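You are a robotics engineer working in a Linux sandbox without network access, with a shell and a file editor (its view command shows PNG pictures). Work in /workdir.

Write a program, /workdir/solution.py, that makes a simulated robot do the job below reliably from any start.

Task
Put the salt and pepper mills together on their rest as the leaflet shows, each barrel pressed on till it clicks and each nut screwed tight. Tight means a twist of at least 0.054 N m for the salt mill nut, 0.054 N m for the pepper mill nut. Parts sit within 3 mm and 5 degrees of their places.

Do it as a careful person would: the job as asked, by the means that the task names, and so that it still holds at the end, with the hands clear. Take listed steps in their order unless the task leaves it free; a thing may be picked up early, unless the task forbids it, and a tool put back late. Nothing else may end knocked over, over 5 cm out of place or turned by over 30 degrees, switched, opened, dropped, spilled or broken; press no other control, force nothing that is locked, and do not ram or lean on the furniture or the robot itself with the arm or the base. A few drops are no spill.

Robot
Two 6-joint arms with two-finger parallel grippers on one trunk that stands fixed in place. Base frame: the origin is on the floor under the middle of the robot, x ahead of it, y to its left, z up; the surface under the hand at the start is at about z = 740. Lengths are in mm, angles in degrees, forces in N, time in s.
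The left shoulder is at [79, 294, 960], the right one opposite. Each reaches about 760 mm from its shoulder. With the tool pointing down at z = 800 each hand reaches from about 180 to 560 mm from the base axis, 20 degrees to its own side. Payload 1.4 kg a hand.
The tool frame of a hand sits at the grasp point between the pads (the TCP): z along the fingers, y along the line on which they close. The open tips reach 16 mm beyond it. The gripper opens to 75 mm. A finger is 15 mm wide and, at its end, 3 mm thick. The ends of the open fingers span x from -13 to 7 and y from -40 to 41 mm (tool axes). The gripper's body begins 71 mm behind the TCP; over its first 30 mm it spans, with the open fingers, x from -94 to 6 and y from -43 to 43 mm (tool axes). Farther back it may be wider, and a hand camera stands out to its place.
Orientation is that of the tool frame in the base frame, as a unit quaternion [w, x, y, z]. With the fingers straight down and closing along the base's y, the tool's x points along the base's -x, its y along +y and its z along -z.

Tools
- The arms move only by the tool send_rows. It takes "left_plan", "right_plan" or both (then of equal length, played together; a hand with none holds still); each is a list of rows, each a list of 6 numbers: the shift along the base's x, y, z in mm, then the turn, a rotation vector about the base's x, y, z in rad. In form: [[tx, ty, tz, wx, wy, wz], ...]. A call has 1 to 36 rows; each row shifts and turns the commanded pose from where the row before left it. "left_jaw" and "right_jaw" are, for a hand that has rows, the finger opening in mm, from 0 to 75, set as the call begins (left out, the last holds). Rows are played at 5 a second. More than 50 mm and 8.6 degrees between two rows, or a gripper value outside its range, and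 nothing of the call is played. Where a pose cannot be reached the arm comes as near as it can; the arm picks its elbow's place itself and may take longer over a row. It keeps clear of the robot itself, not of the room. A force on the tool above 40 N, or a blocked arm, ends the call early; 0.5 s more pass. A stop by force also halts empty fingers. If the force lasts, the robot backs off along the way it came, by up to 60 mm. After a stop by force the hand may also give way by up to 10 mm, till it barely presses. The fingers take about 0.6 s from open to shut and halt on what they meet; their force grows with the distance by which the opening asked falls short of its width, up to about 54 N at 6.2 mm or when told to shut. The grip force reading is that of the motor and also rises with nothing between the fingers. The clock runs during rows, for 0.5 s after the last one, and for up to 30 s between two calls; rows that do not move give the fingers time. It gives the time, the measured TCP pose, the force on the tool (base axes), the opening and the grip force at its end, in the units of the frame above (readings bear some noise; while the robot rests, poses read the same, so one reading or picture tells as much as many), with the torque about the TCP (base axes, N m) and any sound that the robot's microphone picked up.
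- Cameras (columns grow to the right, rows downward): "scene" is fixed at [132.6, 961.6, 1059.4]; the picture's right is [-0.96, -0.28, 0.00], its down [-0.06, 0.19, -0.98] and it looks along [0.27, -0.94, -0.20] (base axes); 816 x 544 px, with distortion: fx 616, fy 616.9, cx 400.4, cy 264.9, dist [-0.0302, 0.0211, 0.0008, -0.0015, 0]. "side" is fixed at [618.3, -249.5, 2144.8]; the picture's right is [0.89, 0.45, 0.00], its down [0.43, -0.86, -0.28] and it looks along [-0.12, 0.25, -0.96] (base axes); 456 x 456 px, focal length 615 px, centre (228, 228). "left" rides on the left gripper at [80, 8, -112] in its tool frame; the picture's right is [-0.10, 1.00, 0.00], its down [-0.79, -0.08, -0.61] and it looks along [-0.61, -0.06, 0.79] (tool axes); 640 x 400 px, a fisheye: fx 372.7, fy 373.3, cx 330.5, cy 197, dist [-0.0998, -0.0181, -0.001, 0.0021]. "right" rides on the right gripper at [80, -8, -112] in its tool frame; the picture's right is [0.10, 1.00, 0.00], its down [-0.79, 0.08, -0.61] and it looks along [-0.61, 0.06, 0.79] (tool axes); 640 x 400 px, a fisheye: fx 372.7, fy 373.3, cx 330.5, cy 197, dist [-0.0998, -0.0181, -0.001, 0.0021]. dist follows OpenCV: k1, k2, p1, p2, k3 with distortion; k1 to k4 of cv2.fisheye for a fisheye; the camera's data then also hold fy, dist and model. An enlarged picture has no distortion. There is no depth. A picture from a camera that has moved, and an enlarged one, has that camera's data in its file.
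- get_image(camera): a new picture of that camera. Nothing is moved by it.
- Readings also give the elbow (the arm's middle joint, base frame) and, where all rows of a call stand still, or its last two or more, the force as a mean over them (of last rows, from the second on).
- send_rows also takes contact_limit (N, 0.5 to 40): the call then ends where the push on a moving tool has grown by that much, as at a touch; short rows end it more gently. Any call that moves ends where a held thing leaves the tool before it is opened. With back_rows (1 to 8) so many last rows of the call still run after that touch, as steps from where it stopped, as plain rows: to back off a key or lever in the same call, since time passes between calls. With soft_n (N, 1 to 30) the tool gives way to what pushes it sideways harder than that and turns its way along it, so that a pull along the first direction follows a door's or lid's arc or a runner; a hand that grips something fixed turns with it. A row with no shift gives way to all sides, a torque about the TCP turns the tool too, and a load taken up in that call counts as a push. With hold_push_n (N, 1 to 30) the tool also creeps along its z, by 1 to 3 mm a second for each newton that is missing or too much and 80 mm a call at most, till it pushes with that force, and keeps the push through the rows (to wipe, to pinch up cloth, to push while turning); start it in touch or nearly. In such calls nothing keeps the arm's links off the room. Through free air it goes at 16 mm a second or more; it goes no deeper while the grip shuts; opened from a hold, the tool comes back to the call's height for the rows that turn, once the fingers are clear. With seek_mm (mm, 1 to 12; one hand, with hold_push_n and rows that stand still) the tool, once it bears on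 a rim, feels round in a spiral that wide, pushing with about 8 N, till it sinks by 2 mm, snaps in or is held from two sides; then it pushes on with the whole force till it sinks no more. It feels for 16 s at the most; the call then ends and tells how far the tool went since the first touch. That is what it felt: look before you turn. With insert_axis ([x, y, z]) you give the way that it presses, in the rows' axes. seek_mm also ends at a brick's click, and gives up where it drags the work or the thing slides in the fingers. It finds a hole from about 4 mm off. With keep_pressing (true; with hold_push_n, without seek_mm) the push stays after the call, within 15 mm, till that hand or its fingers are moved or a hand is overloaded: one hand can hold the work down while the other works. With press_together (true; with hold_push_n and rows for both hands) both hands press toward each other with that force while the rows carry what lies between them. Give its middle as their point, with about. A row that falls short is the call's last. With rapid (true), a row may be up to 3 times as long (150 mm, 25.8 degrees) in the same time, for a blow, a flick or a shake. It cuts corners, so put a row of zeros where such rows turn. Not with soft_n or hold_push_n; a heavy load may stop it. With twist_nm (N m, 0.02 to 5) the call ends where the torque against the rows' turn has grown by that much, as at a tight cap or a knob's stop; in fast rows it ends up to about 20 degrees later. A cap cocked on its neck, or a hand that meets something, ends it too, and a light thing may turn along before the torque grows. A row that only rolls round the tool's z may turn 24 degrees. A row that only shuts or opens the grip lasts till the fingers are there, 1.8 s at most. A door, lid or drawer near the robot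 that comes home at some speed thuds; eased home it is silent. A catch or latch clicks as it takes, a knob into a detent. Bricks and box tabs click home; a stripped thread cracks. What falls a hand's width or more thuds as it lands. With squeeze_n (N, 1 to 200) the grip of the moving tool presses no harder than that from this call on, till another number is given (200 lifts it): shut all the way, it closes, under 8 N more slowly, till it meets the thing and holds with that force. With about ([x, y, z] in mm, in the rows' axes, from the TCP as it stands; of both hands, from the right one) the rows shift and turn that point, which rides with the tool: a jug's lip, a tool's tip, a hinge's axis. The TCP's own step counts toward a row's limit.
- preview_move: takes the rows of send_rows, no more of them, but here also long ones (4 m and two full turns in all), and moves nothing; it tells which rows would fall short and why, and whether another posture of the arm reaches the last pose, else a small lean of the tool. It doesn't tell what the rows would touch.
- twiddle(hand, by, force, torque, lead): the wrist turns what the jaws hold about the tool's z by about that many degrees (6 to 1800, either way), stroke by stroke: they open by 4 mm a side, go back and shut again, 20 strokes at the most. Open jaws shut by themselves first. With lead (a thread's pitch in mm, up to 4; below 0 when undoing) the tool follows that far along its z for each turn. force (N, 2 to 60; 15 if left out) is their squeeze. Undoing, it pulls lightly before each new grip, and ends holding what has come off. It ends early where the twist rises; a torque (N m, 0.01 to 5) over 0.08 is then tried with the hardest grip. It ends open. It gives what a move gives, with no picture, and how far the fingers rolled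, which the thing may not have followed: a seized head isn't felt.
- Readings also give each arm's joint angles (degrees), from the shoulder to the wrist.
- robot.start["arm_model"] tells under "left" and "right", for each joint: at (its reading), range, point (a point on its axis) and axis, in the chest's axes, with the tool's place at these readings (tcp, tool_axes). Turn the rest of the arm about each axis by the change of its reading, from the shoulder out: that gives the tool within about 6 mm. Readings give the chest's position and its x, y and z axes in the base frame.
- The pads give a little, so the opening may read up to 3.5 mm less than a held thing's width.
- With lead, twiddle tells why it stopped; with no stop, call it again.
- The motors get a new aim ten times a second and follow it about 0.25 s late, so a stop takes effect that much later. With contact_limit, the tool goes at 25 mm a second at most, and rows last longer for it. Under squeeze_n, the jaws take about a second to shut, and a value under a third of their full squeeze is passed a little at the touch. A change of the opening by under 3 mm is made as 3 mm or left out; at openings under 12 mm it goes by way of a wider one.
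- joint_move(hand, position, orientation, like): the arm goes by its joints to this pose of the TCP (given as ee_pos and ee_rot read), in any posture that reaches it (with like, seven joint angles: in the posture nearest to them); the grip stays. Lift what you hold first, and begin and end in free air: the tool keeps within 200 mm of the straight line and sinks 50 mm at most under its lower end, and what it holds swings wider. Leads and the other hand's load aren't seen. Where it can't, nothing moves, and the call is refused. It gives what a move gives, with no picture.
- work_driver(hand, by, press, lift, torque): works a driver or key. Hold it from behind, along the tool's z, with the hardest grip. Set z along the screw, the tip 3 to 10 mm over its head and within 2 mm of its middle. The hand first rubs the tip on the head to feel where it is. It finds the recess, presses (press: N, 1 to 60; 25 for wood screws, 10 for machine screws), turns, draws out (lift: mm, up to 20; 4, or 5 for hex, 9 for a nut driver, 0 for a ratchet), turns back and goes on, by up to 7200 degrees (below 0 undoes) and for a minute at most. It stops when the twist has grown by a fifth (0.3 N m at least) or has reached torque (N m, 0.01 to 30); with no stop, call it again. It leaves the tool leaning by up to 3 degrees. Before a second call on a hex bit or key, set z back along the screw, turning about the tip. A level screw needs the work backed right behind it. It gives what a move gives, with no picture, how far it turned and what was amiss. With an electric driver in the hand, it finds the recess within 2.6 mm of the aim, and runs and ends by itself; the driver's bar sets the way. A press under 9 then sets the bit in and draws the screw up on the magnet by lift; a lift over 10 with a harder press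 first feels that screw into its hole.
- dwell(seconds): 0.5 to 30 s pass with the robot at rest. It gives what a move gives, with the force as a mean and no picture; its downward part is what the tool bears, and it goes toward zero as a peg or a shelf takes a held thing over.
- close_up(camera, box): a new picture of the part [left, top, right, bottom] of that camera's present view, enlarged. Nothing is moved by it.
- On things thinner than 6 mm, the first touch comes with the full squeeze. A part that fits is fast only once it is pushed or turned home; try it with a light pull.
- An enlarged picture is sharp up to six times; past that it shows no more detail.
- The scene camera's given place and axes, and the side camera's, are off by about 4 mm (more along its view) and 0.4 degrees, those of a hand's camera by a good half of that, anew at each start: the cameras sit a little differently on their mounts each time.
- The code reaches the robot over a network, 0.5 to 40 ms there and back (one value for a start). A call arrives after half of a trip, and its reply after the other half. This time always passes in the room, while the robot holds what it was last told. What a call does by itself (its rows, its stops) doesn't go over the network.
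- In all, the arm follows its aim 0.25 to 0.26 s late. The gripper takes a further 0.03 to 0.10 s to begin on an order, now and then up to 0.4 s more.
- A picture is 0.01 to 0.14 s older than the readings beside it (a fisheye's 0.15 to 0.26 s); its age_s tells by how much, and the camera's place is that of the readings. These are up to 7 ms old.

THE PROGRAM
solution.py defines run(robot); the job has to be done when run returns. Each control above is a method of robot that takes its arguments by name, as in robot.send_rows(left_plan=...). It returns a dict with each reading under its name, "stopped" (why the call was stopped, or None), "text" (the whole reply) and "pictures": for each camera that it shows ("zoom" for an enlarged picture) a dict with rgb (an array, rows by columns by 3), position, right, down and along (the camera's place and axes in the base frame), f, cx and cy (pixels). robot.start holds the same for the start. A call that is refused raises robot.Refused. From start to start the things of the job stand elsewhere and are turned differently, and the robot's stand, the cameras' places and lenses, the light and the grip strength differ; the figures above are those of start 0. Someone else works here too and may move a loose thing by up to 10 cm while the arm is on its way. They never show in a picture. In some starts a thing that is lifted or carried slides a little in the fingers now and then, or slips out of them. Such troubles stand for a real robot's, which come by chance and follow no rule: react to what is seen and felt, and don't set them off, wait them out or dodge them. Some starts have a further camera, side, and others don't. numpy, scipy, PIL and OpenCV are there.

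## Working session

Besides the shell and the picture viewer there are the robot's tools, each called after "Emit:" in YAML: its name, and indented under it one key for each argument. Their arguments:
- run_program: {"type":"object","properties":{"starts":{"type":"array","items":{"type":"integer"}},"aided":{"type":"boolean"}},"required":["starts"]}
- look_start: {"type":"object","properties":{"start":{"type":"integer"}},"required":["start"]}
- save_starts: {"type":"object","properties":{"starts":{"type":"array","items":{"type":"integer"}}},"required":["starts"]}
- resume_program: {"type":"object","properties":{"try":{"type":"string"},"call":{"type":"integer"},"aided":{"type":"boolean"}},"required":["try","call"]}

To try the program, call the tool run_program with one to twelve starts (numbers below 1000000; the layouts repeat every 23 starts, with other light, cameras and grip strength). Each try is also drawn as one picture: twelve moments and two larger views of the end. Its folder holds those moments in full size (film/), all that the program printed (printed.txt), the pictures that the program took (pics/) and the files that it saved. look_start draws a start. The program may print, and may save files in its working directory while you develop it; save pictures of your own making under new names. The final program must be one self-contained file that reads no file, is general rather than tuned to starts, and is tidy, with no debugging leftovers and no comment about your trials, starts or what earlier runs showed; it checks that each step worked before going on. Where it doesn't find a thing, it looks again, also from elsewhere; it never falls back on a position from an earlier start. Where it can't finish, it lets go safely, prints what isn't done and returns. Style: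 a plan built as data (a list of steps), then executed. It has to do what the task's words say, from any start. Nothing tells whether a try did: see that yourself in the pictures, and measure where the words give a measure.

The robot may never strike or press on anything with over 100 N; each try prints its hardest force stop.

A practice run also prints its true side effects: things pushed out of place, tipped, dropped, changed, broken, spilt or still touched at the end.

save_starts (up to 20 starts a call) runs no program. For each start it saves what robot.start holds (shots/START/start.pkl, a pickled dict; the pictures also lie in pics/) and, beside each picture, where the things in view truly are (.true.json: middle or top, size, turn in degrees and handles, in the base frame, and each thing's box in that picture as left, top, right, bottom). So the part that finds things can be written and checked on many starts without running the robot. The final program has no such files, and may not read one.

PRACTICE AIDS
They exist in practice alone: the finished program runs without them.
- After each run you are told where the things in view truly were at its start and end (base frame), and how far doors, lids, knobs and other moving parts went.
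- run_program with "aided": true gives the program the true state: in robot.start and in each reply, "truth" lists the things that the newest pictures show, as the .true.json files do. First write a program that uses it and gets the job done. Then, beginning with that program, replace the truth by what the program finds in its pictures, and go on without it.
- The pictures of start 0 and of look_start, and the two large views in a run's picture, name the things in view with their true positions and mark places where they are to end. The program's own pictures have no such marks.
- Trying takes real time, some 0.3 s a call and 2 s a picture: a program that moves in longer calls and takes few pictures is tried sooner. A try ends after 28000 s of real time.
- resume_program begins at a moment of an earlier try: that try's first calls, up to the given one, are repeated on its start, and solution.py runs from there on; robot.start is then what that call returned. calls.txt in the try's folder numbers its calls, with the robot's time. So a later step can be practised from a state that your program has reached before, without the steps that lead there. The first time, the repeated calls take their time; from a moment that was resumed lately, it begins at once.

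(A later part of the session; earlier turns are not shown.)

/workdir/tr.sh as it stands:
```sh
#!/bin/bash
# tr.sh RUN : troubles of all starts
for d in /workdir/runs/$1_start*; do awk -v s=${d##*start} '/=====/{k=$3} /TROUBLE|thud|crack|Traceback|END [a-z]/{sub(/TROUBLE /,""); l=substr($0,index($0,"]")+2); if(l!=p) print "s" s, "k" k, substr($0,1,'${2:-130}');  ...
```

Emit:
run_program:
  starts: [26,47,52,56,57,58,60,61,62,63,66,68]
  aided: true

```text
start 26: the program ran to its end; ended at 2056 s after 1267 calls; force stops 0; side effects: none; picture: runs/027_start26/film.png
truly, at the start (base frame, mm): mill rest middle [408.0, -46.0, 750.0], turned 9.0 degrees; salt mill foot middle [645.0, -23.0, 754.0], turned -85.0 degrees; salt mill shaft middle [566.0, -192.0, 828.0], turned -95.0 degrees; salt burr ring middle [324.0, 206.0, 751.0], turned -79.0 degrees; spacer sleeve middle [490.0, 209.0, 751.0], turned -72.0 degrees; guide collar middle [684.0, -183.0, 749.0], turned 100.0 degrees; salt mill head middle [437.0, 127.0, 758.0], turned 1.0 degrees; pepper mill foot middle [599.0, 217.0, 754.0], turned 103.0 degrees; pepper mill shaft middle [572.0, -129.0, 828.0], turned -70.0 degrees; pepper burr ring middle [492.0, -235.0, 751.0], turned -3.0 degrees; spacer sleeve middle [390.0, 58.0, 751.0], turned 2.0 degrees; guide collar middle [613.0, 353.0, 749.0], turned -136.0 degrees; pepper mill head middle [424.0, 330.0, 758.0], turned 72.0 degrees; salt mill barrel middle [576.0, 108.0, 766.0], turned -16.0 degrees; salt mill nut middle [559.0, -36.0, 749.0], turned 145.0 degrees; pepper mill barrel middle [464.0, -322.0, 766.0], turned 138.0 degrees
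truly, at the end (base frame, mm): mill rest middle [408.0, -46.0, 750.0], turned 9.0 degrees; salt mill foot middle [356.0, -44.0, 767.0], turned -133.0 degrees; salt mill shaft middle [357.0, -44.0, 829.0], turned 30.0 degrees; salt burr ring middle [357.0, -44.0, 780.0], turned 47.0 degrees; spacer sleeve middle [357.0, -44.0, 792.0], turned -48.0 degrees; guide collar middle [357.0, -44.0, 859.0], turned 104.0 degrees; salt mill head middle [357.0, -44.0, 878.0], turned 36.0 degrees; pepper mill foot middle [456.0, -27.0, 767.0], turned 37.0 degrees; pepper mill shaft middle [456.0, -27.0, 829.0], turned 151.0 degrees; pepper burr ring middle [456.0, -27.0, 780.0], turned 37.0 degrees; spacer sleeve middle [456.0, -27.0, 792.0], turned -162.0 degrees; guide collar middle [455.0, -27.0, 859.0], turned 162.0 degrees; pepper mill head middle [455.0, -28.0, 878.0], turned -114.0 degrees; salt mill barrel middle [357.0, -44.0, 815.0], turned 134.0 degrees; salt mill nut middle [357.0, -44.0, 906.0], turned -105.0 degrees; pepper mill barrel middle [456.0, -27.0, 815.0], turned -72.0 degrees
DONE 26 None
real 3942 1267 calls; troubles 0

start 47: the program ran to its end; ended at 2439 s after 1541 calls; force stops 0; side effects: none; picture: runs/027_start47/film.png
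truly, at the start (base frame, mm): mill rest middle [537.0, 13.0, 750.0], turned -90.0 degrees; salt mill foot middle [354.0, -88.0, 754.0], turned 96.0 degrees; salt mill shaft middle [694.0, -93.0, 828.0], turned -82.0 degrees; salt burr ring middle [495.0, 266.0, 751.0], turned 22.0 degrees; spacer sleeve middle [399.0, 72.0, 751.0], turned -153.0 degrees; guide collar middle [434.0, -140.0, 749.0], turned 168.0 degrees; salt mill head middle [569.0, 255.0, 758.0], turned 171.0 degrees; pepper mill foot middle [358.0, 263.0, 754.0], turned -64.0 degrees; pepper mill shaft middle [685.0, -30.0, 828.0], turned -57.0 degrees; pepper burr ring middle [300.0, 14.0, 751.0], turned 72.0 degrees; spacer sleeve middle [451.0, 105.0, 751.0], turned -169.0 degrees; guide collar middle [422.0, 429.0, 749.0], turned 180.0 degrees; pepper mill head middle [452.0, 184.0, 758.0], turned 2.0 degrees; salt mill barrel middle [671.0, 353.0, 766.0], turned 42.0 degrees; salt mill nut middle [752.0, -172.0, 749.0], turned -174.0 degrees; pepper mill barrel middle [617.0, -223.0, 766.0], turned 110.0 degrees
truly, at the end (base frame, mm): mill rest middle [537.0, 13.0, 750.0], turned -90.0 degrees; salt mill foot middle [547.0, 63.0, 767.0], turned 138.0 degrees; salt mill shaft middle [548.0, 62.0, 829.0], turned 160.0 degrees; salt burr ring middle [548.0, 63.0, 780.0], turned -42.0 degrees; spacer sleeve middle [548.0, 63.0, 792.0], turned 73.0 degrees; guide collar middle [548.0, -37.0, 859.0], turned 166.0 degrees; salt mill head middle [548.0, 63.0, 878.0], turned -15.0 degrees; pepper mill foot middle [547.0, -37.0, 767.0], turned -144.0 degrees; pepper mill shaft middle [548.0, -37.0, 829.0], turned 107.0 degrees; pepper burr ring middle [547.0, -37.0, 780.0], turned 36.0 degrees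; spacer sleeve middle [548.0, -36.0, 792.0], turned -11.0 degrees; guide collar middle [548.0, 63.0, 859.0], turned 130.0 degrees; pepper mill head middle [548.0, -36.0, 878.0], turned -157.0 degrees; salt mill barrel middle [548.0, 63.0, 815.0], turned -124.0 degrees; salt mill nut middle [548.0, 62.0, 906.0], turned 108.0 degrees; pepper mill barrel middle [547.0, -37.0, 815.0], turned -10.0 degrees
DONE 26 None
real 4563 1541 calls; troubles 6

start 52: the program ran to its end; ended at 2375 s after 1561 calls; force stops 0; side effects: none; picture: runs/027_start52/film.png
truly, at the start (base frame, mm): mill rest middle [472.0, 24.0, 750.0], turned -91.0 degrees; salt mill foot middle [302.0, -31.0, 754.0], turned 58.0 degrees; salt mill shaft middle [635.0, -159.0, 828.0], turned -120.0 degrees; salt burr ring middle [558.0, 351.0, 751.0], turned -171.0 degrees; spacer sleeve middle [561.0, -132.0, 751.0], turned -101.0 degrees; guide collar middle [385.0, -301.0, 749.0], turned -151.0 degrees; salt mill head middle [266.0, 243.0, 758.0], turned 67.0 degrees; pepper mill foot middle [575.0, 191.0, 754.0], turned -89.0 degrees; pepper mill shaft middle [667.0, -104.0, 828.0], turned -95.0 degrees; pepper burr ring middle [469.0, -377.0, 751.0], turned -165.0 degrees; spacer sleeve middle [407.0, -177.0, 751.0], turned -82.0 degrees; guide collar middle [546.0, 277.0, 749.0], turned 78.0 degrees; pepper mill head middle [597.0, 76.0, 758.0], turned -176.0 degrees; salt mill barrel middle [345.0, 109.0, 766.0], turned 83.0 degrees; salt mill nut middle [597.0, -10.0, 749.0], turned 50.0 degrees; pepper mill barrel middle [637.0, -294.0, 766.0], turned -2.0 degrees
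truly, at the end (base frame, mm): mill rest middle [472.0, 24.0, 750.0], turned -91.0 degrees; salt mill foot middle [483.0, 73.0, 767.0], turned 147.0 degrees; salt mill shaft middle [482.0, 73.0, 829.0], turned 127.0 degrees; salt burr ring middle [483.0, 73.0, 780.0], turned 147.0 degrees; spacer sleeve middle [482.0, -25.0, 792.0], turned 45.0 degrees; guide collar middle [482.0, 73.0, 859.0], turned -126.0 degrees; salt mill head middle [482.0, 73.0, 878.0], turned 37.0 degrees; pepper mill foot middle [482.0, -26.0, 767.0], turned -143.0 degrees; pepper mill shaft middle [482.0, -26.0, 829.0], turned 78.0 degrees; pepper burr ring middle [483.0, -25.0, 780.0], turned -143.0 degrees; spacer sleeve middle [483.0, 73.0, 792.0], turned -134.0 degrees; guide collar middle [482.0, -25.0, 859.0], turned 29.0 degrees; pepper mill head middle [482.0, -26.0, 878.0], turned -7.0 degrees; salt mill barrel middle [482.0, 74.0, 815.0], turned 147.0 degrees; salt mill nut middle [482.0, 73.0, 906.0], turned 27.0 degrees; pepper mill barrel middle [482.0, -26.0, 815.0], turned -151.0 degrees
DONE 26 None
real 4774 1561 calls; troubles 0

start 56: the program ran to its end; ended at 2317 s after 1378 calls; force stops 0; side effects: none; picture: runs/027_start56/film.png
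truly, at the start (base frame, mm): mill rest middle [337.0, -176.0, 750.0], turned 26.0 degrees; salt mill foot middle [463.0, -462.0, 754.0], turned -66.0 degrees; salt mill shaft middle [560.0, -413.0, 828.0], turned -117.0 degrees; salt burr ring middle [518.0, 41.0, 751.0], turned 118.0 degrees; spacer sleeve middle [487.0, -309.0, 751.0], turned 134.0 degrees; guide collar middle [726.0, -389.0, 749.0], turned -156.0 degrees; salt mill head middle [338.0, -19.0, 758.0], turned 6.0 degrees; pepper mill foot middle [433.0, -21.0, 754.0], turned 83.0 degrees; pepper mill shaft middle [589.0, -356.0, 828.0], turned -92.0 degrees; pepper burr ring middle [617.0, -99.0, 751.0], turned 92.0 degrees; spacer sleeve middle [597.0, -526.0, 751.0], turned 38.0 degrees; guide collar middle [608.0, 72.0, 749.0], turned 81.0 degrees; pepper mill head middle [561.0, 156.0, 758.0], turned 153.0 degrees; salt mill barrel middle [384.0, 211.0, 766.0], turned -132.0 degrees; salt mill nut middle [379.0, -345.0, 749.0], turned -153.0 degrees; pepper mill barrel middle [523.0, -149.0, 766.0], turned 128.0 degrees
truly, at the end (base frame, mm): mill rest middle [337.0, -176.0, 750.0], turned 26.0 degrees; salt mill foot middle [288.0, -189.0, 767.0], turned 18.0 degrees; salt mill shaft middle [288.0, -189.0, 829.0], turned -9.0 degrees; salt burr ring middle [288.0, -189.0, 780.0], turned 18.0 degrees; spacer sleeve middle [288.0, -190.0, 792.0], turned 154.0 degrees; guide collar middle [288.0, -189.0, 859.0], turned -107.0 degrees; salt mill head middle [287.0, -189.0, 878.0], turned -5.0 degrees; pepper mill foot middle [377.0, -145.0, 767.0], turned 22.0 degrees; pepper mill shaft middle [377.0, -145.0, 829.0], turned -164.0 degrees; pepper burr ring middle [377.0, -145.0, 780.0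], turned 22.0 degrees; spacer sleeve middle [377.0, -145.0, 792.0], turned -17.0 degrees; guide collar middle [377.0, -145.0, 859.0], turned -1.0 degrees; pepper mill head middle [376.0, -146.0, 878.0], turned 22.0 degrees; salt mill barrel middle [288.0, -189.0, 815.0], turned -82.0 degrees; salt mill nut middle [287.0, -189.0, 906.0], turned -50.0 degrees; pepper mill barrel middle [377.0, -145.0, 815.0], turned 130.0 degrees
DONE 26 None
real 4487 1378 calls; troubles 4

start 57: the program ran to its end; ended at 421 s after 254 calls; force stops 0; side effects: none; picture: runs/027_start57/film.png
truly, at the start (base frame, mm): mill rest middle [519.0, 86.0, 750.0], turned 90.0 degrees; salt mill foot middle [498.0, -369.0, 754.0], turned -105.0 degrees; salt mill shaft middle [598.0, -164.0, 828.0], turned -85.0 degrees; salt burr ring middle [622.0, 79.0, 751.0], turned 134.0 degrees; spacer sleeve middle [431.0, 119.0, 751.0], turned -6.0 degrees; guide collar middle [406.0, -2.0, 749.0], turned 135.0 degrees; salt mill head middle [367.0, 201.0, 758.0], turned -158.0 degrees; pepper mill foot middle [457.0, 284.0, 754.0], turned -132.0 degrees; pepper mill shaft middle [593.0, -100.0, 828.0], turned -60.0 degrees; pepper burr ring middle [510.0, -193.0, 751.0], turned -29.0 degrees; spacer sleeve middle [732.0, -212.0, 751.0], turned 170.0 degrees; guide collar middle [456.0, -83.0, 749.0], turned 102.0 degrees; pepper mill head middle [478.0, 377.0, 758.0], turned -76.0 degrees; salt mill barrel middle [568.0, 306.0, 766.0], turned 89.0 degrees; salt mill nut middle [422.0, -213.0, 749.0], turned -42.0 degrees; pepper mill barrel middle [634.0, -301.0, 766.0], turned 158.0 degrees
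truly, at the end (base frame, mm): mill rest middle [519.0, 86.0, 750.0], turned 90.0 degrees; salt mill foot middle [510.0, 37.0, 767.0], turned -30.0 degrees; salt mill shaft middle [291.0, -146.0, 747.0], turned -20.0 degrees; salt burr ring middle [622.0, 79.0, 751.0], turned 134.0 degrees; spacer sleeve middle [431.0, 119.0, 751.0], turned -6.0 degrees; guide collar middle [406.0, -2.0, 749.0], turned 135.0 degrees; salt mill head middle [367.0, 201.0, 758.0], turned -158.0 degrees; pepper mill foot middle [510.0, 136.0, 767.0], turned 161.0 degrees; pepper mill shaft middle [592.0, -101.0, 828.0], turned -63.0 degrees; pepper burr ring middle [510.0, -193.0, 751.0], turned -29.0 degrees; spacer sleeve middle [732.0, -212.0, 751.0], turned 170.0 degrees; guide collar middle [456.0, -83.0, 749.0], turned 102.0 degrees; pepper mill head middle [478.0, 377.0, 758.0], turned -76.0 degrees; salt mill barrel middle [568.0, 306.0, 766.0], turned 89.0 degrees; salt mill nut middle [422.0, -213.0, 749.0], turned -42.0 degrees; pepper mill barrel middle [634.0, -301.0, 766.0], turned 158.0 degrees
FAIL 5 the shaft cannot be brought anywhere as it is held
real 785 254 calls; troubles 15

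start 58: the program ran to its end; ended at 2346 s after 1431 calls; force stops 0; side effects: none; picture: runs/027_start58/film.png
truly, at the start (base frame, mm): mill rest middle [445.0, 5.0, 750.0], turned 7.0 degrees; salt mill foot middle [336.0, -126.0, 754.0], turned -61.0 degrees; salt mill shaft middle [627.0, -73.0, 828.0], turned -83.0 degrees; salt burr ring middle [558.0, 364.0, 751.0], turned 116.0 degrees; spacer sleeve middle [332.0, 186.0, 751.0], turned 138.0 degrees; guide collar middle [412.0, -248.0, 749.0], turned -93.0 degrees; salt mill head middle [590.0, 140.0, 758.0], turned 26.0 degrees; pepper mill foot middle [454.0, 307.0, 754.0], turned 24.0 degrees; pepper mill shaft middle [619.0, -9.0, 828.0], turned -58.0 degrees; pepper burr ring middle [714.0, -152.0, 751.0], turned 123.0 degrees; spacer sleeve middle [488.0, 217.0, 751.0], turned 71.0 degrees; guide collar middle [442.0, 132.0, 749.0], turned -36.0 degrees; pepper mill head middle [302.0, 249.0, 758.0], turned 145.0 degrees; salt mill barrel middle [572.0, 252.0, 766.0], turned -27.0 degrees; salt mill nut middle [434.0, -92.0, 749.0], turned -102.0 degrees; pepper mill barrel middle [640.0, -371.0, 766.0], turned 25.0 degrees
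truly, at the end (base frame, mm): mill rest middle [445.0, 5.0, 750.0], turned 7.0 degrees; salt mill foot middle [394.0, 8.0, 767.0], turned -43.0 degrees; salt mill shaft middle [395.0, 9.0, 829.0], turned 24.0 degrees; salt burr ring middle [395.0, 9.0, 780.0], turned -43.0 degrees; spacer sleeve middle [494.0, 22.0, 792.0], turned -37.0 degrees; guide collar middle [395.0, 9.0, 859.0], turned -90.0 degrees; salt mill head middle [395.0, 9.0, 878.0], turned 30.0 degrees; pepper mill foot middle [493.0, 21.0, 767.0], turned -32.0 degrees; pepper mill shaft middle [494.0, 22.0, 829.0], turned 153.0 degrees; pepper burr ring middle [494.0, 22.0, 780.0], turned 148.0 degrees; spacer sleeve middle [395.0, 9.0, 792.0], turned 111.0 degrees; guide collar middle [493.0, 22.0, 860.0], turned -45.0 degrees; pepper mill head middle [493.0, 22.0, 878.0], turned -25.0 degrees; salt mill barrel middle [394.0, 9.0, 815.0], turned -173.0 degrees; salt mill nut middle [395.0, 9.0, 906.0], turned 29.0 degrees; pepper mill barrel middle [494.0, 22.0, 815.0], turned -102.0 degrees
DONE 26 None
real 4343 1431 calls; troubles 1

start 60: the program ran to its end; ended at 2153 s after 1343 calls; force stops 0; side effects: none; picture: runs/027_start60/film.png
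truly, at the start (base frame, mm): mill rest middle [431.0, 34.0, 750.0], turned -16.0 degrees; salt mill foot middle [380.0, -117.0, 754.0], turned 168.0 degrees; salt mill shaft middle [596.0, -125.0, 828.0], turned -109.0 degrees; salt burr ring middle [575.0, 196.0, 751.0], turned 108.0 degrees; spacer sleeve middle [577.0, 29.0, 751.0], turned 78.0 degrees; guide collar middle [505.0, -133.0, 749.0], turned -148.0 degrees; salt mill head middle [475.0, 217.0, 758.0], turned -42.0 degrees; pepper mill foot middle [348.0, 251.0, 754.0], turned -114.0 degrees; pepper mill shaft middle [617.0, -64.0, 828.0], turned -84.0 degrees; pepper burr ring middle [346.0, -289.0, 751.0], turned -174.0 degrees; spacer sleeve middle [489.0, -215.0, 751.0], turned -21.0 degrees; guide collar middle [419.0, 385.0, 749.0], turned -22.0 degrees; pepper mill head middle [627.0, 96.0, 758.0], turned -118.0 degrees; salt mill barrel middle [601.0, 308.0, 766.0], turned 104.0 degrees; salt mill nut middle [549.0, -393.0, 749.0], turned 59.0 degrees; pepper mill barrel middle [450.0, -276.0, 766.0], turned 1.0 degrees
truly, at the end (base frame, mm): mill rest middle [431.0, 34.0, 750.0], turned -16.0 degrees; salt mill foot middle [386.0, 58.0, 767.0], turned 146.0 degrees; salt mill shaft middle [386.0, 58.0, 829.0], turned 54.0 degrees; salt burr ring middle [386.0, 57.0, 780.0], turned 146.0 degrees; spacer sleeve middle [386.0, 57.0, 792.0], turned -172.0 degrees; guide collar middle [385.0, 58.0, 859.0], turned -158.0 degrees; salt mill head middle [386.0, 58.0, 878.0], turned 60.0 degrees; pepper mill foot middle [483.0, 29.0, 767.0], turned 147.0 degrees; pepper mill shaft middle [483.0, 29.0, 829.0], turned -100.0 degrees; pepper burr ring middle [483.0, 30.0, 780.0], turned 147.0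 degrees; spacer sleeve middle [483.0, 29.0, 792.0], turned -17.0 degrees; guide collar middle [483.0, 29.0, 859.0], turned -69.0 degrees; pepper mill head middle [483.0, 30.0, 878.0], turned 175.0 degrees; salt mill barrel middle [386.0, 57.0, 815.0], turned 142.0 degrees; salt mill nut middle [386.0, 58.0, 906.0], turned -100.0 degrees; pepper mill barrel middle [483.0, 30.0, 815.0], turned -124.0 degrees
DONE 26 None
real 4462 1343 calls; troubles 3

start 61: the program ran to its end; ended at 2345 s after 1544 calls; force stops 0; side effects: none; picture: runs/027_start61/film.png
truly, at the start (base frame, mm): mill rest middle [480.0, 130.0, 750.0], turned -90.0 degrees; salt mill foot middle [398.0, -78.0, 754.0], turned -133.0 degrees; salt mill shaft middle [625.0, -64.0, 828.0], turned -107.0 degrees; salt burr ring middle [396.0, 362.0, 751.0], turned -56.0 degrees; spacer sleeve middle [507.0, 390.0, 751.0], turned -9.0 degrees; guide collar middle [542.0, -180.0, 749.0], turned -98.0 degrees; salt mill head middle [331.0, 87.0, 758.0], turned 137.0 degrees; pepper mill foot middle [333.0, 184.0, 754.0], turned 137.0 degrees; pepper mill shaft middle [644.0, -3.0, 828.0], turned -82.0 degrees; pepper burr ring middle [235.0, -71.0, 751.0], turned -16.0 degrees; spacer sleeve middle [575.0, 232.0, 751.0], turned -25.0 degrees; guide collar middle [622.0, 156.0, 749.0], turned -162.0 degrees; pepper mill head middle [280.0, 401.0, 758.0], turned 152.0 degrees; salt mill barrel middle [505.0, 300.0, 766.0], turned -69.0 degrees; salt mill nut middle [359.0, -187.0, 749.0], turned -16.0 degrees; pepper mill barrel middle [514.0, -47.0, 766.0], turned -151.0 degrees
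truly, at the end (base frame, mm): mill rest middle [480.0, 130.0, 750.0], turned -90.0 degrees; salt mill foot middle [491.0, 180.0, 767.0], turned -24.0 degrees; salt mill shaft middle [491.0, 180.0, 829.0], turned -1.0 degrees; salt burr ring middle [491.0, 180.0, 780.0], turned -24.0 degrees; guide collar middle [491.0, 180.0, 859.0], turned -81.0 degrees; salt mill head middle [491.0, 180.0, 878.0], turned -174.0 degrees; pepper mill foot middle [491.0, 79.0, 767.0], turned 148.0 degrees; pepper mill shaft middle [491.0, 79.0, 829.0], turned -157.0 degrees; pepper burr ring middle [491.0, 79.0, 780.0], turned 148.0 degrees; spacer sleeve middle [491.0, 180.0, 792.0], turned -13.0 degrees; guide collar middle [491.0, 79.0, 859.0], turned -166.0 degrees; pepper mill head middle [491.0, 79.0, 878.0], turned -61.0 degrees; salt mill barrel middle [491.0, 180.0, 815.0], turned -141.0 degrees; salt mill nut middle [491.0, 180.0, 906.0], turned 80.0 degrees; pepper mill barrel middle [491.0, 79.0, 815.0], turned 147.0 degrees; pepper mill nut middle [491.0, 79.0, 906.0], turned 2.0 degrees
DONE 26 None
real 4577 1544 calls; troubles 2

start 62: the program ran to its end; ended at 860 s after 527 calls; force stops 0; side effects: none; picture: runs/027_start62/film.png
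truly, at the start (base frame, mm): mill rest middle [506.0, -163.0, 750.0], turned -83.0 degrees; salt mill foot middle [270.0, -263.0, 754.0], turned 176.0 degrees; salt mill shaft middle [560.0, -387.0, 828.0], turned -86.0 degrees; salt burr ring middle [357.0, 225.0, 751.0], turned 25.0 degrees; spacer sleeve middle [381.0, -168.0, 751.0], turned -14.0 degrees; guide collar middle [398.0, -530.0, 749.0], turned -155.0 degrees; salt mill head middle [622.0, 89.0, 758.0], turned -31.0 degrees; pepper mill foot middle [272.0, 75.0, 754.0], turned -142.0 degrees; pepper mill shaft middle [556.0, -323.0, 828.0], turned -61.0 degrees; pepper burr ring middle [457.0, 19.0, 751.0], turned 90.0 degrees; spacer sleeve middle [617.0, -301.0, 751.0], turned -136.0 degrees; guide collar middle [517.0, 99.0, 749.0], turned 81.0 degrees; pepper mill head middle [584.0, -13.0, 758.0], turned 90.0 degrees; salt mill barrel middle [634.0, -175.0, 766.0], turned -120.0 degrees; salt mill nut middle [319.0, -205.0, 749.0], turned -121.0 degrees; pepper mill barrel middle [457.0, -423.0, 766.0], turned 106.0 degrees
truly, at the end (base frame, mm): mill rest middle [506.0, -163.0, 750.0], turned -83.0 degrees; salt mill foot middle [510.0, -113.0, 767.0], turned -160.0 degrees; salt mill shaft middle [511.0, -113.0, 829.0], turned -68.0 degrees; salt burr ring middle [511.0, -112.0, 780.0], turned 20.0 degrees; spacer sleeve middle [511.0, -113.0, 792.0], turned 4.0 degrees; guide collar middle [398.0, -530.0, 749.0], turned -155.0 degrees; salt mill head middle [622.0, 89.0, 758.0], turned -31.0 degrees; pepper mill foot middle [523.0, -211.0, 767.0], turned -169.0 degrees; pepper mill shaft middle [522.0, -212.0, 829.0], turned -83.0 degrees; pepper burr ring middle [523.0, -211.0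, 780.0], turned 11.0 degrees; spacer sleeve middle [522.0, -212.0, 792.0], turned -174.0 degrees; guide collar middle [517.0, 99.0, 749.0], turned 81.0 degrees; pepper mill head middle [584.0, -13.0, 758.0], turned 90.0 degrees; salt mill barrel middle [577.0, -196.0, 787.0], turned -94.0 degrees; salt mill nut middle [319.0, -205.0, 749.0], turned -121.0 degrees; pepper mill barrel middle [457.0, -423.0, 766.0], turned 106.0 degrees
FAIL 11 the barrel cannot be found again
real 1348 527 calls; troubles 1

start 63: the program ran to its end; ended at 2332 s after 1430 calls; force stops 0; side effects: none; picture: runs/027_start63/film.png
truly, at the start (base frame, mm): mill rest middle [483.0, 16.0, 750.0], turned -84.0 degrees; salt mill foot middle [540.0, -203.0, 754.0], turned -94.0 degrees; salt mill shaft middle [633.0, -184.0, 828.0], turned -95.0 degrees; salt burr ring middle [585.0, 100.0, 751.0], turned -15.0 degrees; spacer sleeve middle [475.0, 177.0, 751.0], turned -131.0 degrees; guide collar middle [349.0, -189.0, 749.0], turned -58.0 degrees; salt mill head middle [466.0, 360.0, 758.0], turned -88.0 degrees; pepper mill foot middle [361.0, 369.0, 754.0], turned 161.0 degrees; pepper mill shaft middle [638.0, -120.0, 828.0], turned -70.0 degrees; pepper burr ring middle [642.0, -35.0, 751.0], turned -97.0 degrees; spacer sleeve middle [371.0, -58.0, 751.0], turned 134.0 degrees; guide collar middle [574.0, 369.0, 749.0], turned -14.0 degrees; pepper mill head middle [584.0, 202.0, 758.0], turned -66.0 degrees; salt mill barrel middle [594.0, 292.0, 766.0], turned -13.0 degrees; salt mill nut middle [419.0, -184.0, 749.0], turned -1.0 degrees; pepper mill barrel middle [484.0, -332.0, 766.0], turned 93.0 degrees
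truly, at the end (base frame, mm): mill rest middle [483.0, 16.0, 750.0], turned -84.0 degrees; salt mill foot middle [489.0, 67.0, 767.0], turned -36.0 degrees; salt mill shaft middle [489.0, 66.0, 829.0], turned 24.0 degrees; salt burr ring middle [490.0, 67.0, 780.0], turned -36.0 degrees; spacer sleeve middle [498.0, -32.0, 792.0], turned -68.0 degrees; guide collar middle [489.0, 66.0, 859.0], turned -41.0 degrees; salt mill head middle [489.0, 66.0, 878.0], turned -59.0 degrees; pepper mill foot middle [498.0, -32.0, 767.0], turned 35.0 degrees; pepper mill shaft middle [499.0, -32.0, 829.0], turned 43.0 degrees; pepper burr ring middle [499.0, -32.0, 780.0], turned -145.0 degrees; spacer sleeve middle [489.0, 67.0, 792.0], turned -157.0 degrees; guide collar middle [499.0, -32.0, 859.0], turned -52.0 degrees; pepper mill head middle [499.0, -32.0, 878.0], turned 49.0 degrees; salt mill barrel middle [489.0, 66.0, 815.0], turned -174.0 degrees; salt mill nut middle [489.0, 66.0, 906.0], turned 148.0 degrees; pepper mill barrel middle [499.0, -32.0, 815.0], turned -163.0 degrees
DONE 26 None
real 4453 1430 calls; troubles 3

start 66: the program ran to its end; ended at 2120 s after 1334 calls; force stops 0; side effects: none; picture: runs/027_start66/film.png
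truly, at the start (base frame, mm): mill rest middle [423.0, 15.0, 750.0], turned -157.0 degrees; salt mill foot middle [623.0, 131.0, 754.0], turned 102.0 degrees; salt mill shaft middle [608.0, -15.0, 828.0], turned -90.0 degrees; salt burr ring middle [272.0, 224.0, 751.0], turned -8.0 degrees; spacer sleeve middle [375.0, 283.0, 751.0], turned 40.0 degrees; guide collar middle [384.0, -186.0, 749.0], turned 162.0 degrees; salt mill head middle [358.0, 210.0, 758.0], turned -130.0 degrees; pepper mill foot middle [281.0, 338.0, 754.0], turned -22.0 degrees; pepper mill shaft middle [608.0, 49.0, 828.0], turned -65.0 degrees; pepper burr ring middle [459.0, -279.0, 751.0], turned -149.0 degrees; spacer sleeve middle [538.0, 159.0, 751.0], turned 167.0 degrees; guide collar middle [628.0, 351.0, 749.0], turned -172.0 degrees; pepper mill head middle [610.0, 243.0, 758.0], turned 135.0 degrees; salt mill barrel middle [499.0, 392.0, 766.0], turned -7.0 degrees; salt mill nut middle [379.0, -104.0, 749.0], turned 87.0 degrees; pepper mill barrel middle [629.0, -113.0, 766.0], turned 173.0 degrees
truly, at the end (base frame, mm): mill rest middle [423.0, 15.0, 750.0], turned -157.0 degrees; salt mill foot middle [473.0, 25.0, 767.0], turned 137.0 degrees; salt mill shaft middle [473.0, 25.0, 829.0], turned 162.0 degrees; salt burr ring middle [473.0, 25.0, 780.0], turned -43.0 degrees; spacer sleeve middle [382.0, -14.0, 792.0], turned 141.0 degrees; guide collar middle [473.0, 24.0, 859.0], turned 177.0 degrees; salt mill head middle [473.0, 25.0, 878.0], turned 78.0 degrees; pepper mill foot middle [382.0, -13.0, 767.0], turned -143.0 degrees; pepper mill shaft middle [382.0, -13.0, 829.0], turned 121.0 degrees; pepper burr ring middle [382.0, -14.0, 780.0], turned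 -142.0 degrees; spacer sleeve middle [473.0, 24.0, 792.0], turned 0.0 degrees; guide collar middle [382.0, -13.0, 859.0], turned 128.0 degrees; pepper mill head middle [383.0, -13.0, 878.0], turned -53.0 degrees; salt mill barrel middle [473.0, 25.0, 815.0], turned 117.0 degrees; salt mill nut middle [473.0, 25.0, 906.0], turned -40.0 degrees; pepper mill barrel middle [382.0, -14.0, 815.0], turned 158.0 degrees
DONE 26 None
real 4312 1334 calls; troubles 1

start 68: the program ran to its end; ended at 1025 s after 613 calls; force stops 0; side effects: none; picture: runs/027_start68/film.png
truly, at the start (base frame, mm): mill rest middle [457.0, 87.0, 750.0], turned 177.0 degrees; salt mill foot middle [388.0, -114.0, 754.0], turned -35.0 degrees; salt mill shaft middle [673.0, -200.0, 828.0], turned -60.0 degrees; salt burr ring middle [694.0, 365.0, 751.0], turned 110.0 degrees; spacer sleeve middle [557.0, 388.0, 751.0], turned -156.0 degrees; guide collar middle [530.0, -180.0, 749.0], turned 115.0 degrees; salt mill head middle [600.0, -28.0, 758.0], turned -42.0 degrees; pepper mill foot middle [486.0, 321.0, 754.0], turned -70.0 degrees; pepper mill shaft middle [640.0, -145.0, 828.0], turned -35.0 degrees; pepper burr ring middle [503.0, -331.0, 751.0], turned -52.0 degrees; spacer sleeve middle [611.0, 39.0, 751.0], turned 166.0 degrees; guide collar middle [627.0, 94.0, 749.0], turned -33.0 degrees; pepper mill head middle [439.0, 230.0, 758.0], turned -165.0 degrees; salt mill barrel middle [618.0, 226.0, 766.0], turned -151.0 degrees; salt mill nut middle [410.0, -259.0, 749.0], turned 34.0 degrees; pepper mill barrel middle [495.0, -60.0, 766.0], turned -148.0 degrees
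truly, at the end (base frame, mm): mill rest middle [457.0, 87.0, 750.0], turned 177.0 degrees; salt mill foot middle [506.0, 74.0, 767.0], turned -29.0 degrees; salt mill shaft middle [506.0, 74.0, 829.0], turned -53.0 degrees; salt burr ring middle [506.0, 74.0, 780.0], turned -29.0 degrees; spacer sleeve middle [506.0, 74.0, 792.0], turned 151.0 degrees; guide collar middle [530.0, -180.0, 749.0], turned 115.0 degrees; salt mill head middle [600.0, -28.0, 758.0], turned -42.0 degrees; pepper mill foot middle [406.0, 80.0, 767.0], turned -40.0 degrees; pepper mill shaft middle [407.0, 80.0, 829.0], turned -41.0 degrees; pepper burr ring middle [406.0, 80.0, 780.0], turned 140.0 degrees; spacer sleeve middle [406.0, 80.0, 792.0], turned -178.0 degrees; guide collar middle [627.0, 94.0, 749.0], turned -33.0 degrees; pepper mill head middle [439.0, 230.0, 758.0], turned -165.0 degrees; salt mill barrel middle [506.0, 74.0, 815.0], turned 81.0 degrees; salt mill nut middle [410.0, -259.0, 749.0], turned 34.0 degrees; pepper mill barrel middle [311.0, -262.0, 782.0], turned 60.0 degrees
FAIL 6 no way is found to bring the shaft to its place
real 1714 613 calls; troubles 14
```

```bash
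cd /workdir && ./tr.sh 027 200 | head -150
```

```text
s47 k5 [199] the shaft is held up 5 mm above its seat
s47 k11 [475] the left arm was stopped: stopped in row 6 (left hand): the held thing left the tool; the commanded pose is now the measured one
s47 k13 [586] the barrel is not between the fingers
s47 k13 [587] the right arm was stopped: stopped in row 3 (right hand): the held thing left the tool; the commanded pose is now the measured one
s47 k18 [811] the right arm was stopped: stopped in row 8 (right hand): the held thing left the tool; the commanded pose is now the measured one
s47 k19 [898] the nut is not between the fingers
s56 k8 [334] the ring is held up 6 mm above its seat
s56 k8 [369] the ring is held up 7 mm above its seat
s56 k16 [743] the collar is not where it should be
s56 k16 [758] the right arm was stopped: stopped in row 6 (right hand): the held thing left the tool; the commanded pose is now the measured one
s57 k5 [184] a pose is beyond the reach of the right arm
s57 k5 [187] the shaft cannot be brought anywhere as it is held
s57 k5 [224] END the shaft cannot be brought anywhere as it is held
s57 k26 [244] the shaft is not where it should be
s58 k17 [850] !! send_rows stopped in row 8 (left hand): the held thing left the tool; the commanded pose is now the measured one heard: thud | stopped in row 8 (left hand): the held thing left the tool; the 
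s58 k17 [850] the left arm was stopped: stopped in row 8 (left hand): the held thing left the tool; the commanded pose is now the measured one
s60 k8 [304] a pose was out of the reach of the left arm
s61 k11 [524] the left arm was stopped: stopped in row 13 (left hand): the arm was blocked (hand on something outside); the commanded pose is now the measured one
s61 k11 [544] a pose was out of the reach of the left arm
s62 k11 [448] !! send_rows stopped in row 11 (right hand): the held thing left the tool; the commanded pose is now the measured one heard: thud | stopped in row 11 (right hand): the held thing left the tool; 
s62 k11 [448] the right arm was stopped: stopped in row 11 (right hand): the held thing left the tool; the commanded pose is now the measured one
s62 k11 [525] END the barrel cannot be found again
s63 k16 [636] the collar is not between the fingers
s63 k22 [1036] the right arm was stopped: stopped in row 7 (right hand): the held thing left the tool; the commanded pose is now the measured one
s63 k22 [1053] the nut cannot be brought anywhere as it is held
s66 k15 [639] the collar is not between the fingers
s68 k13 [546] the shaft is not where it should be
s68 k6 [599] no way is found to bring the shaft to its place
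s68 k6 [611] END no way is found to bring the shaft to its place
```

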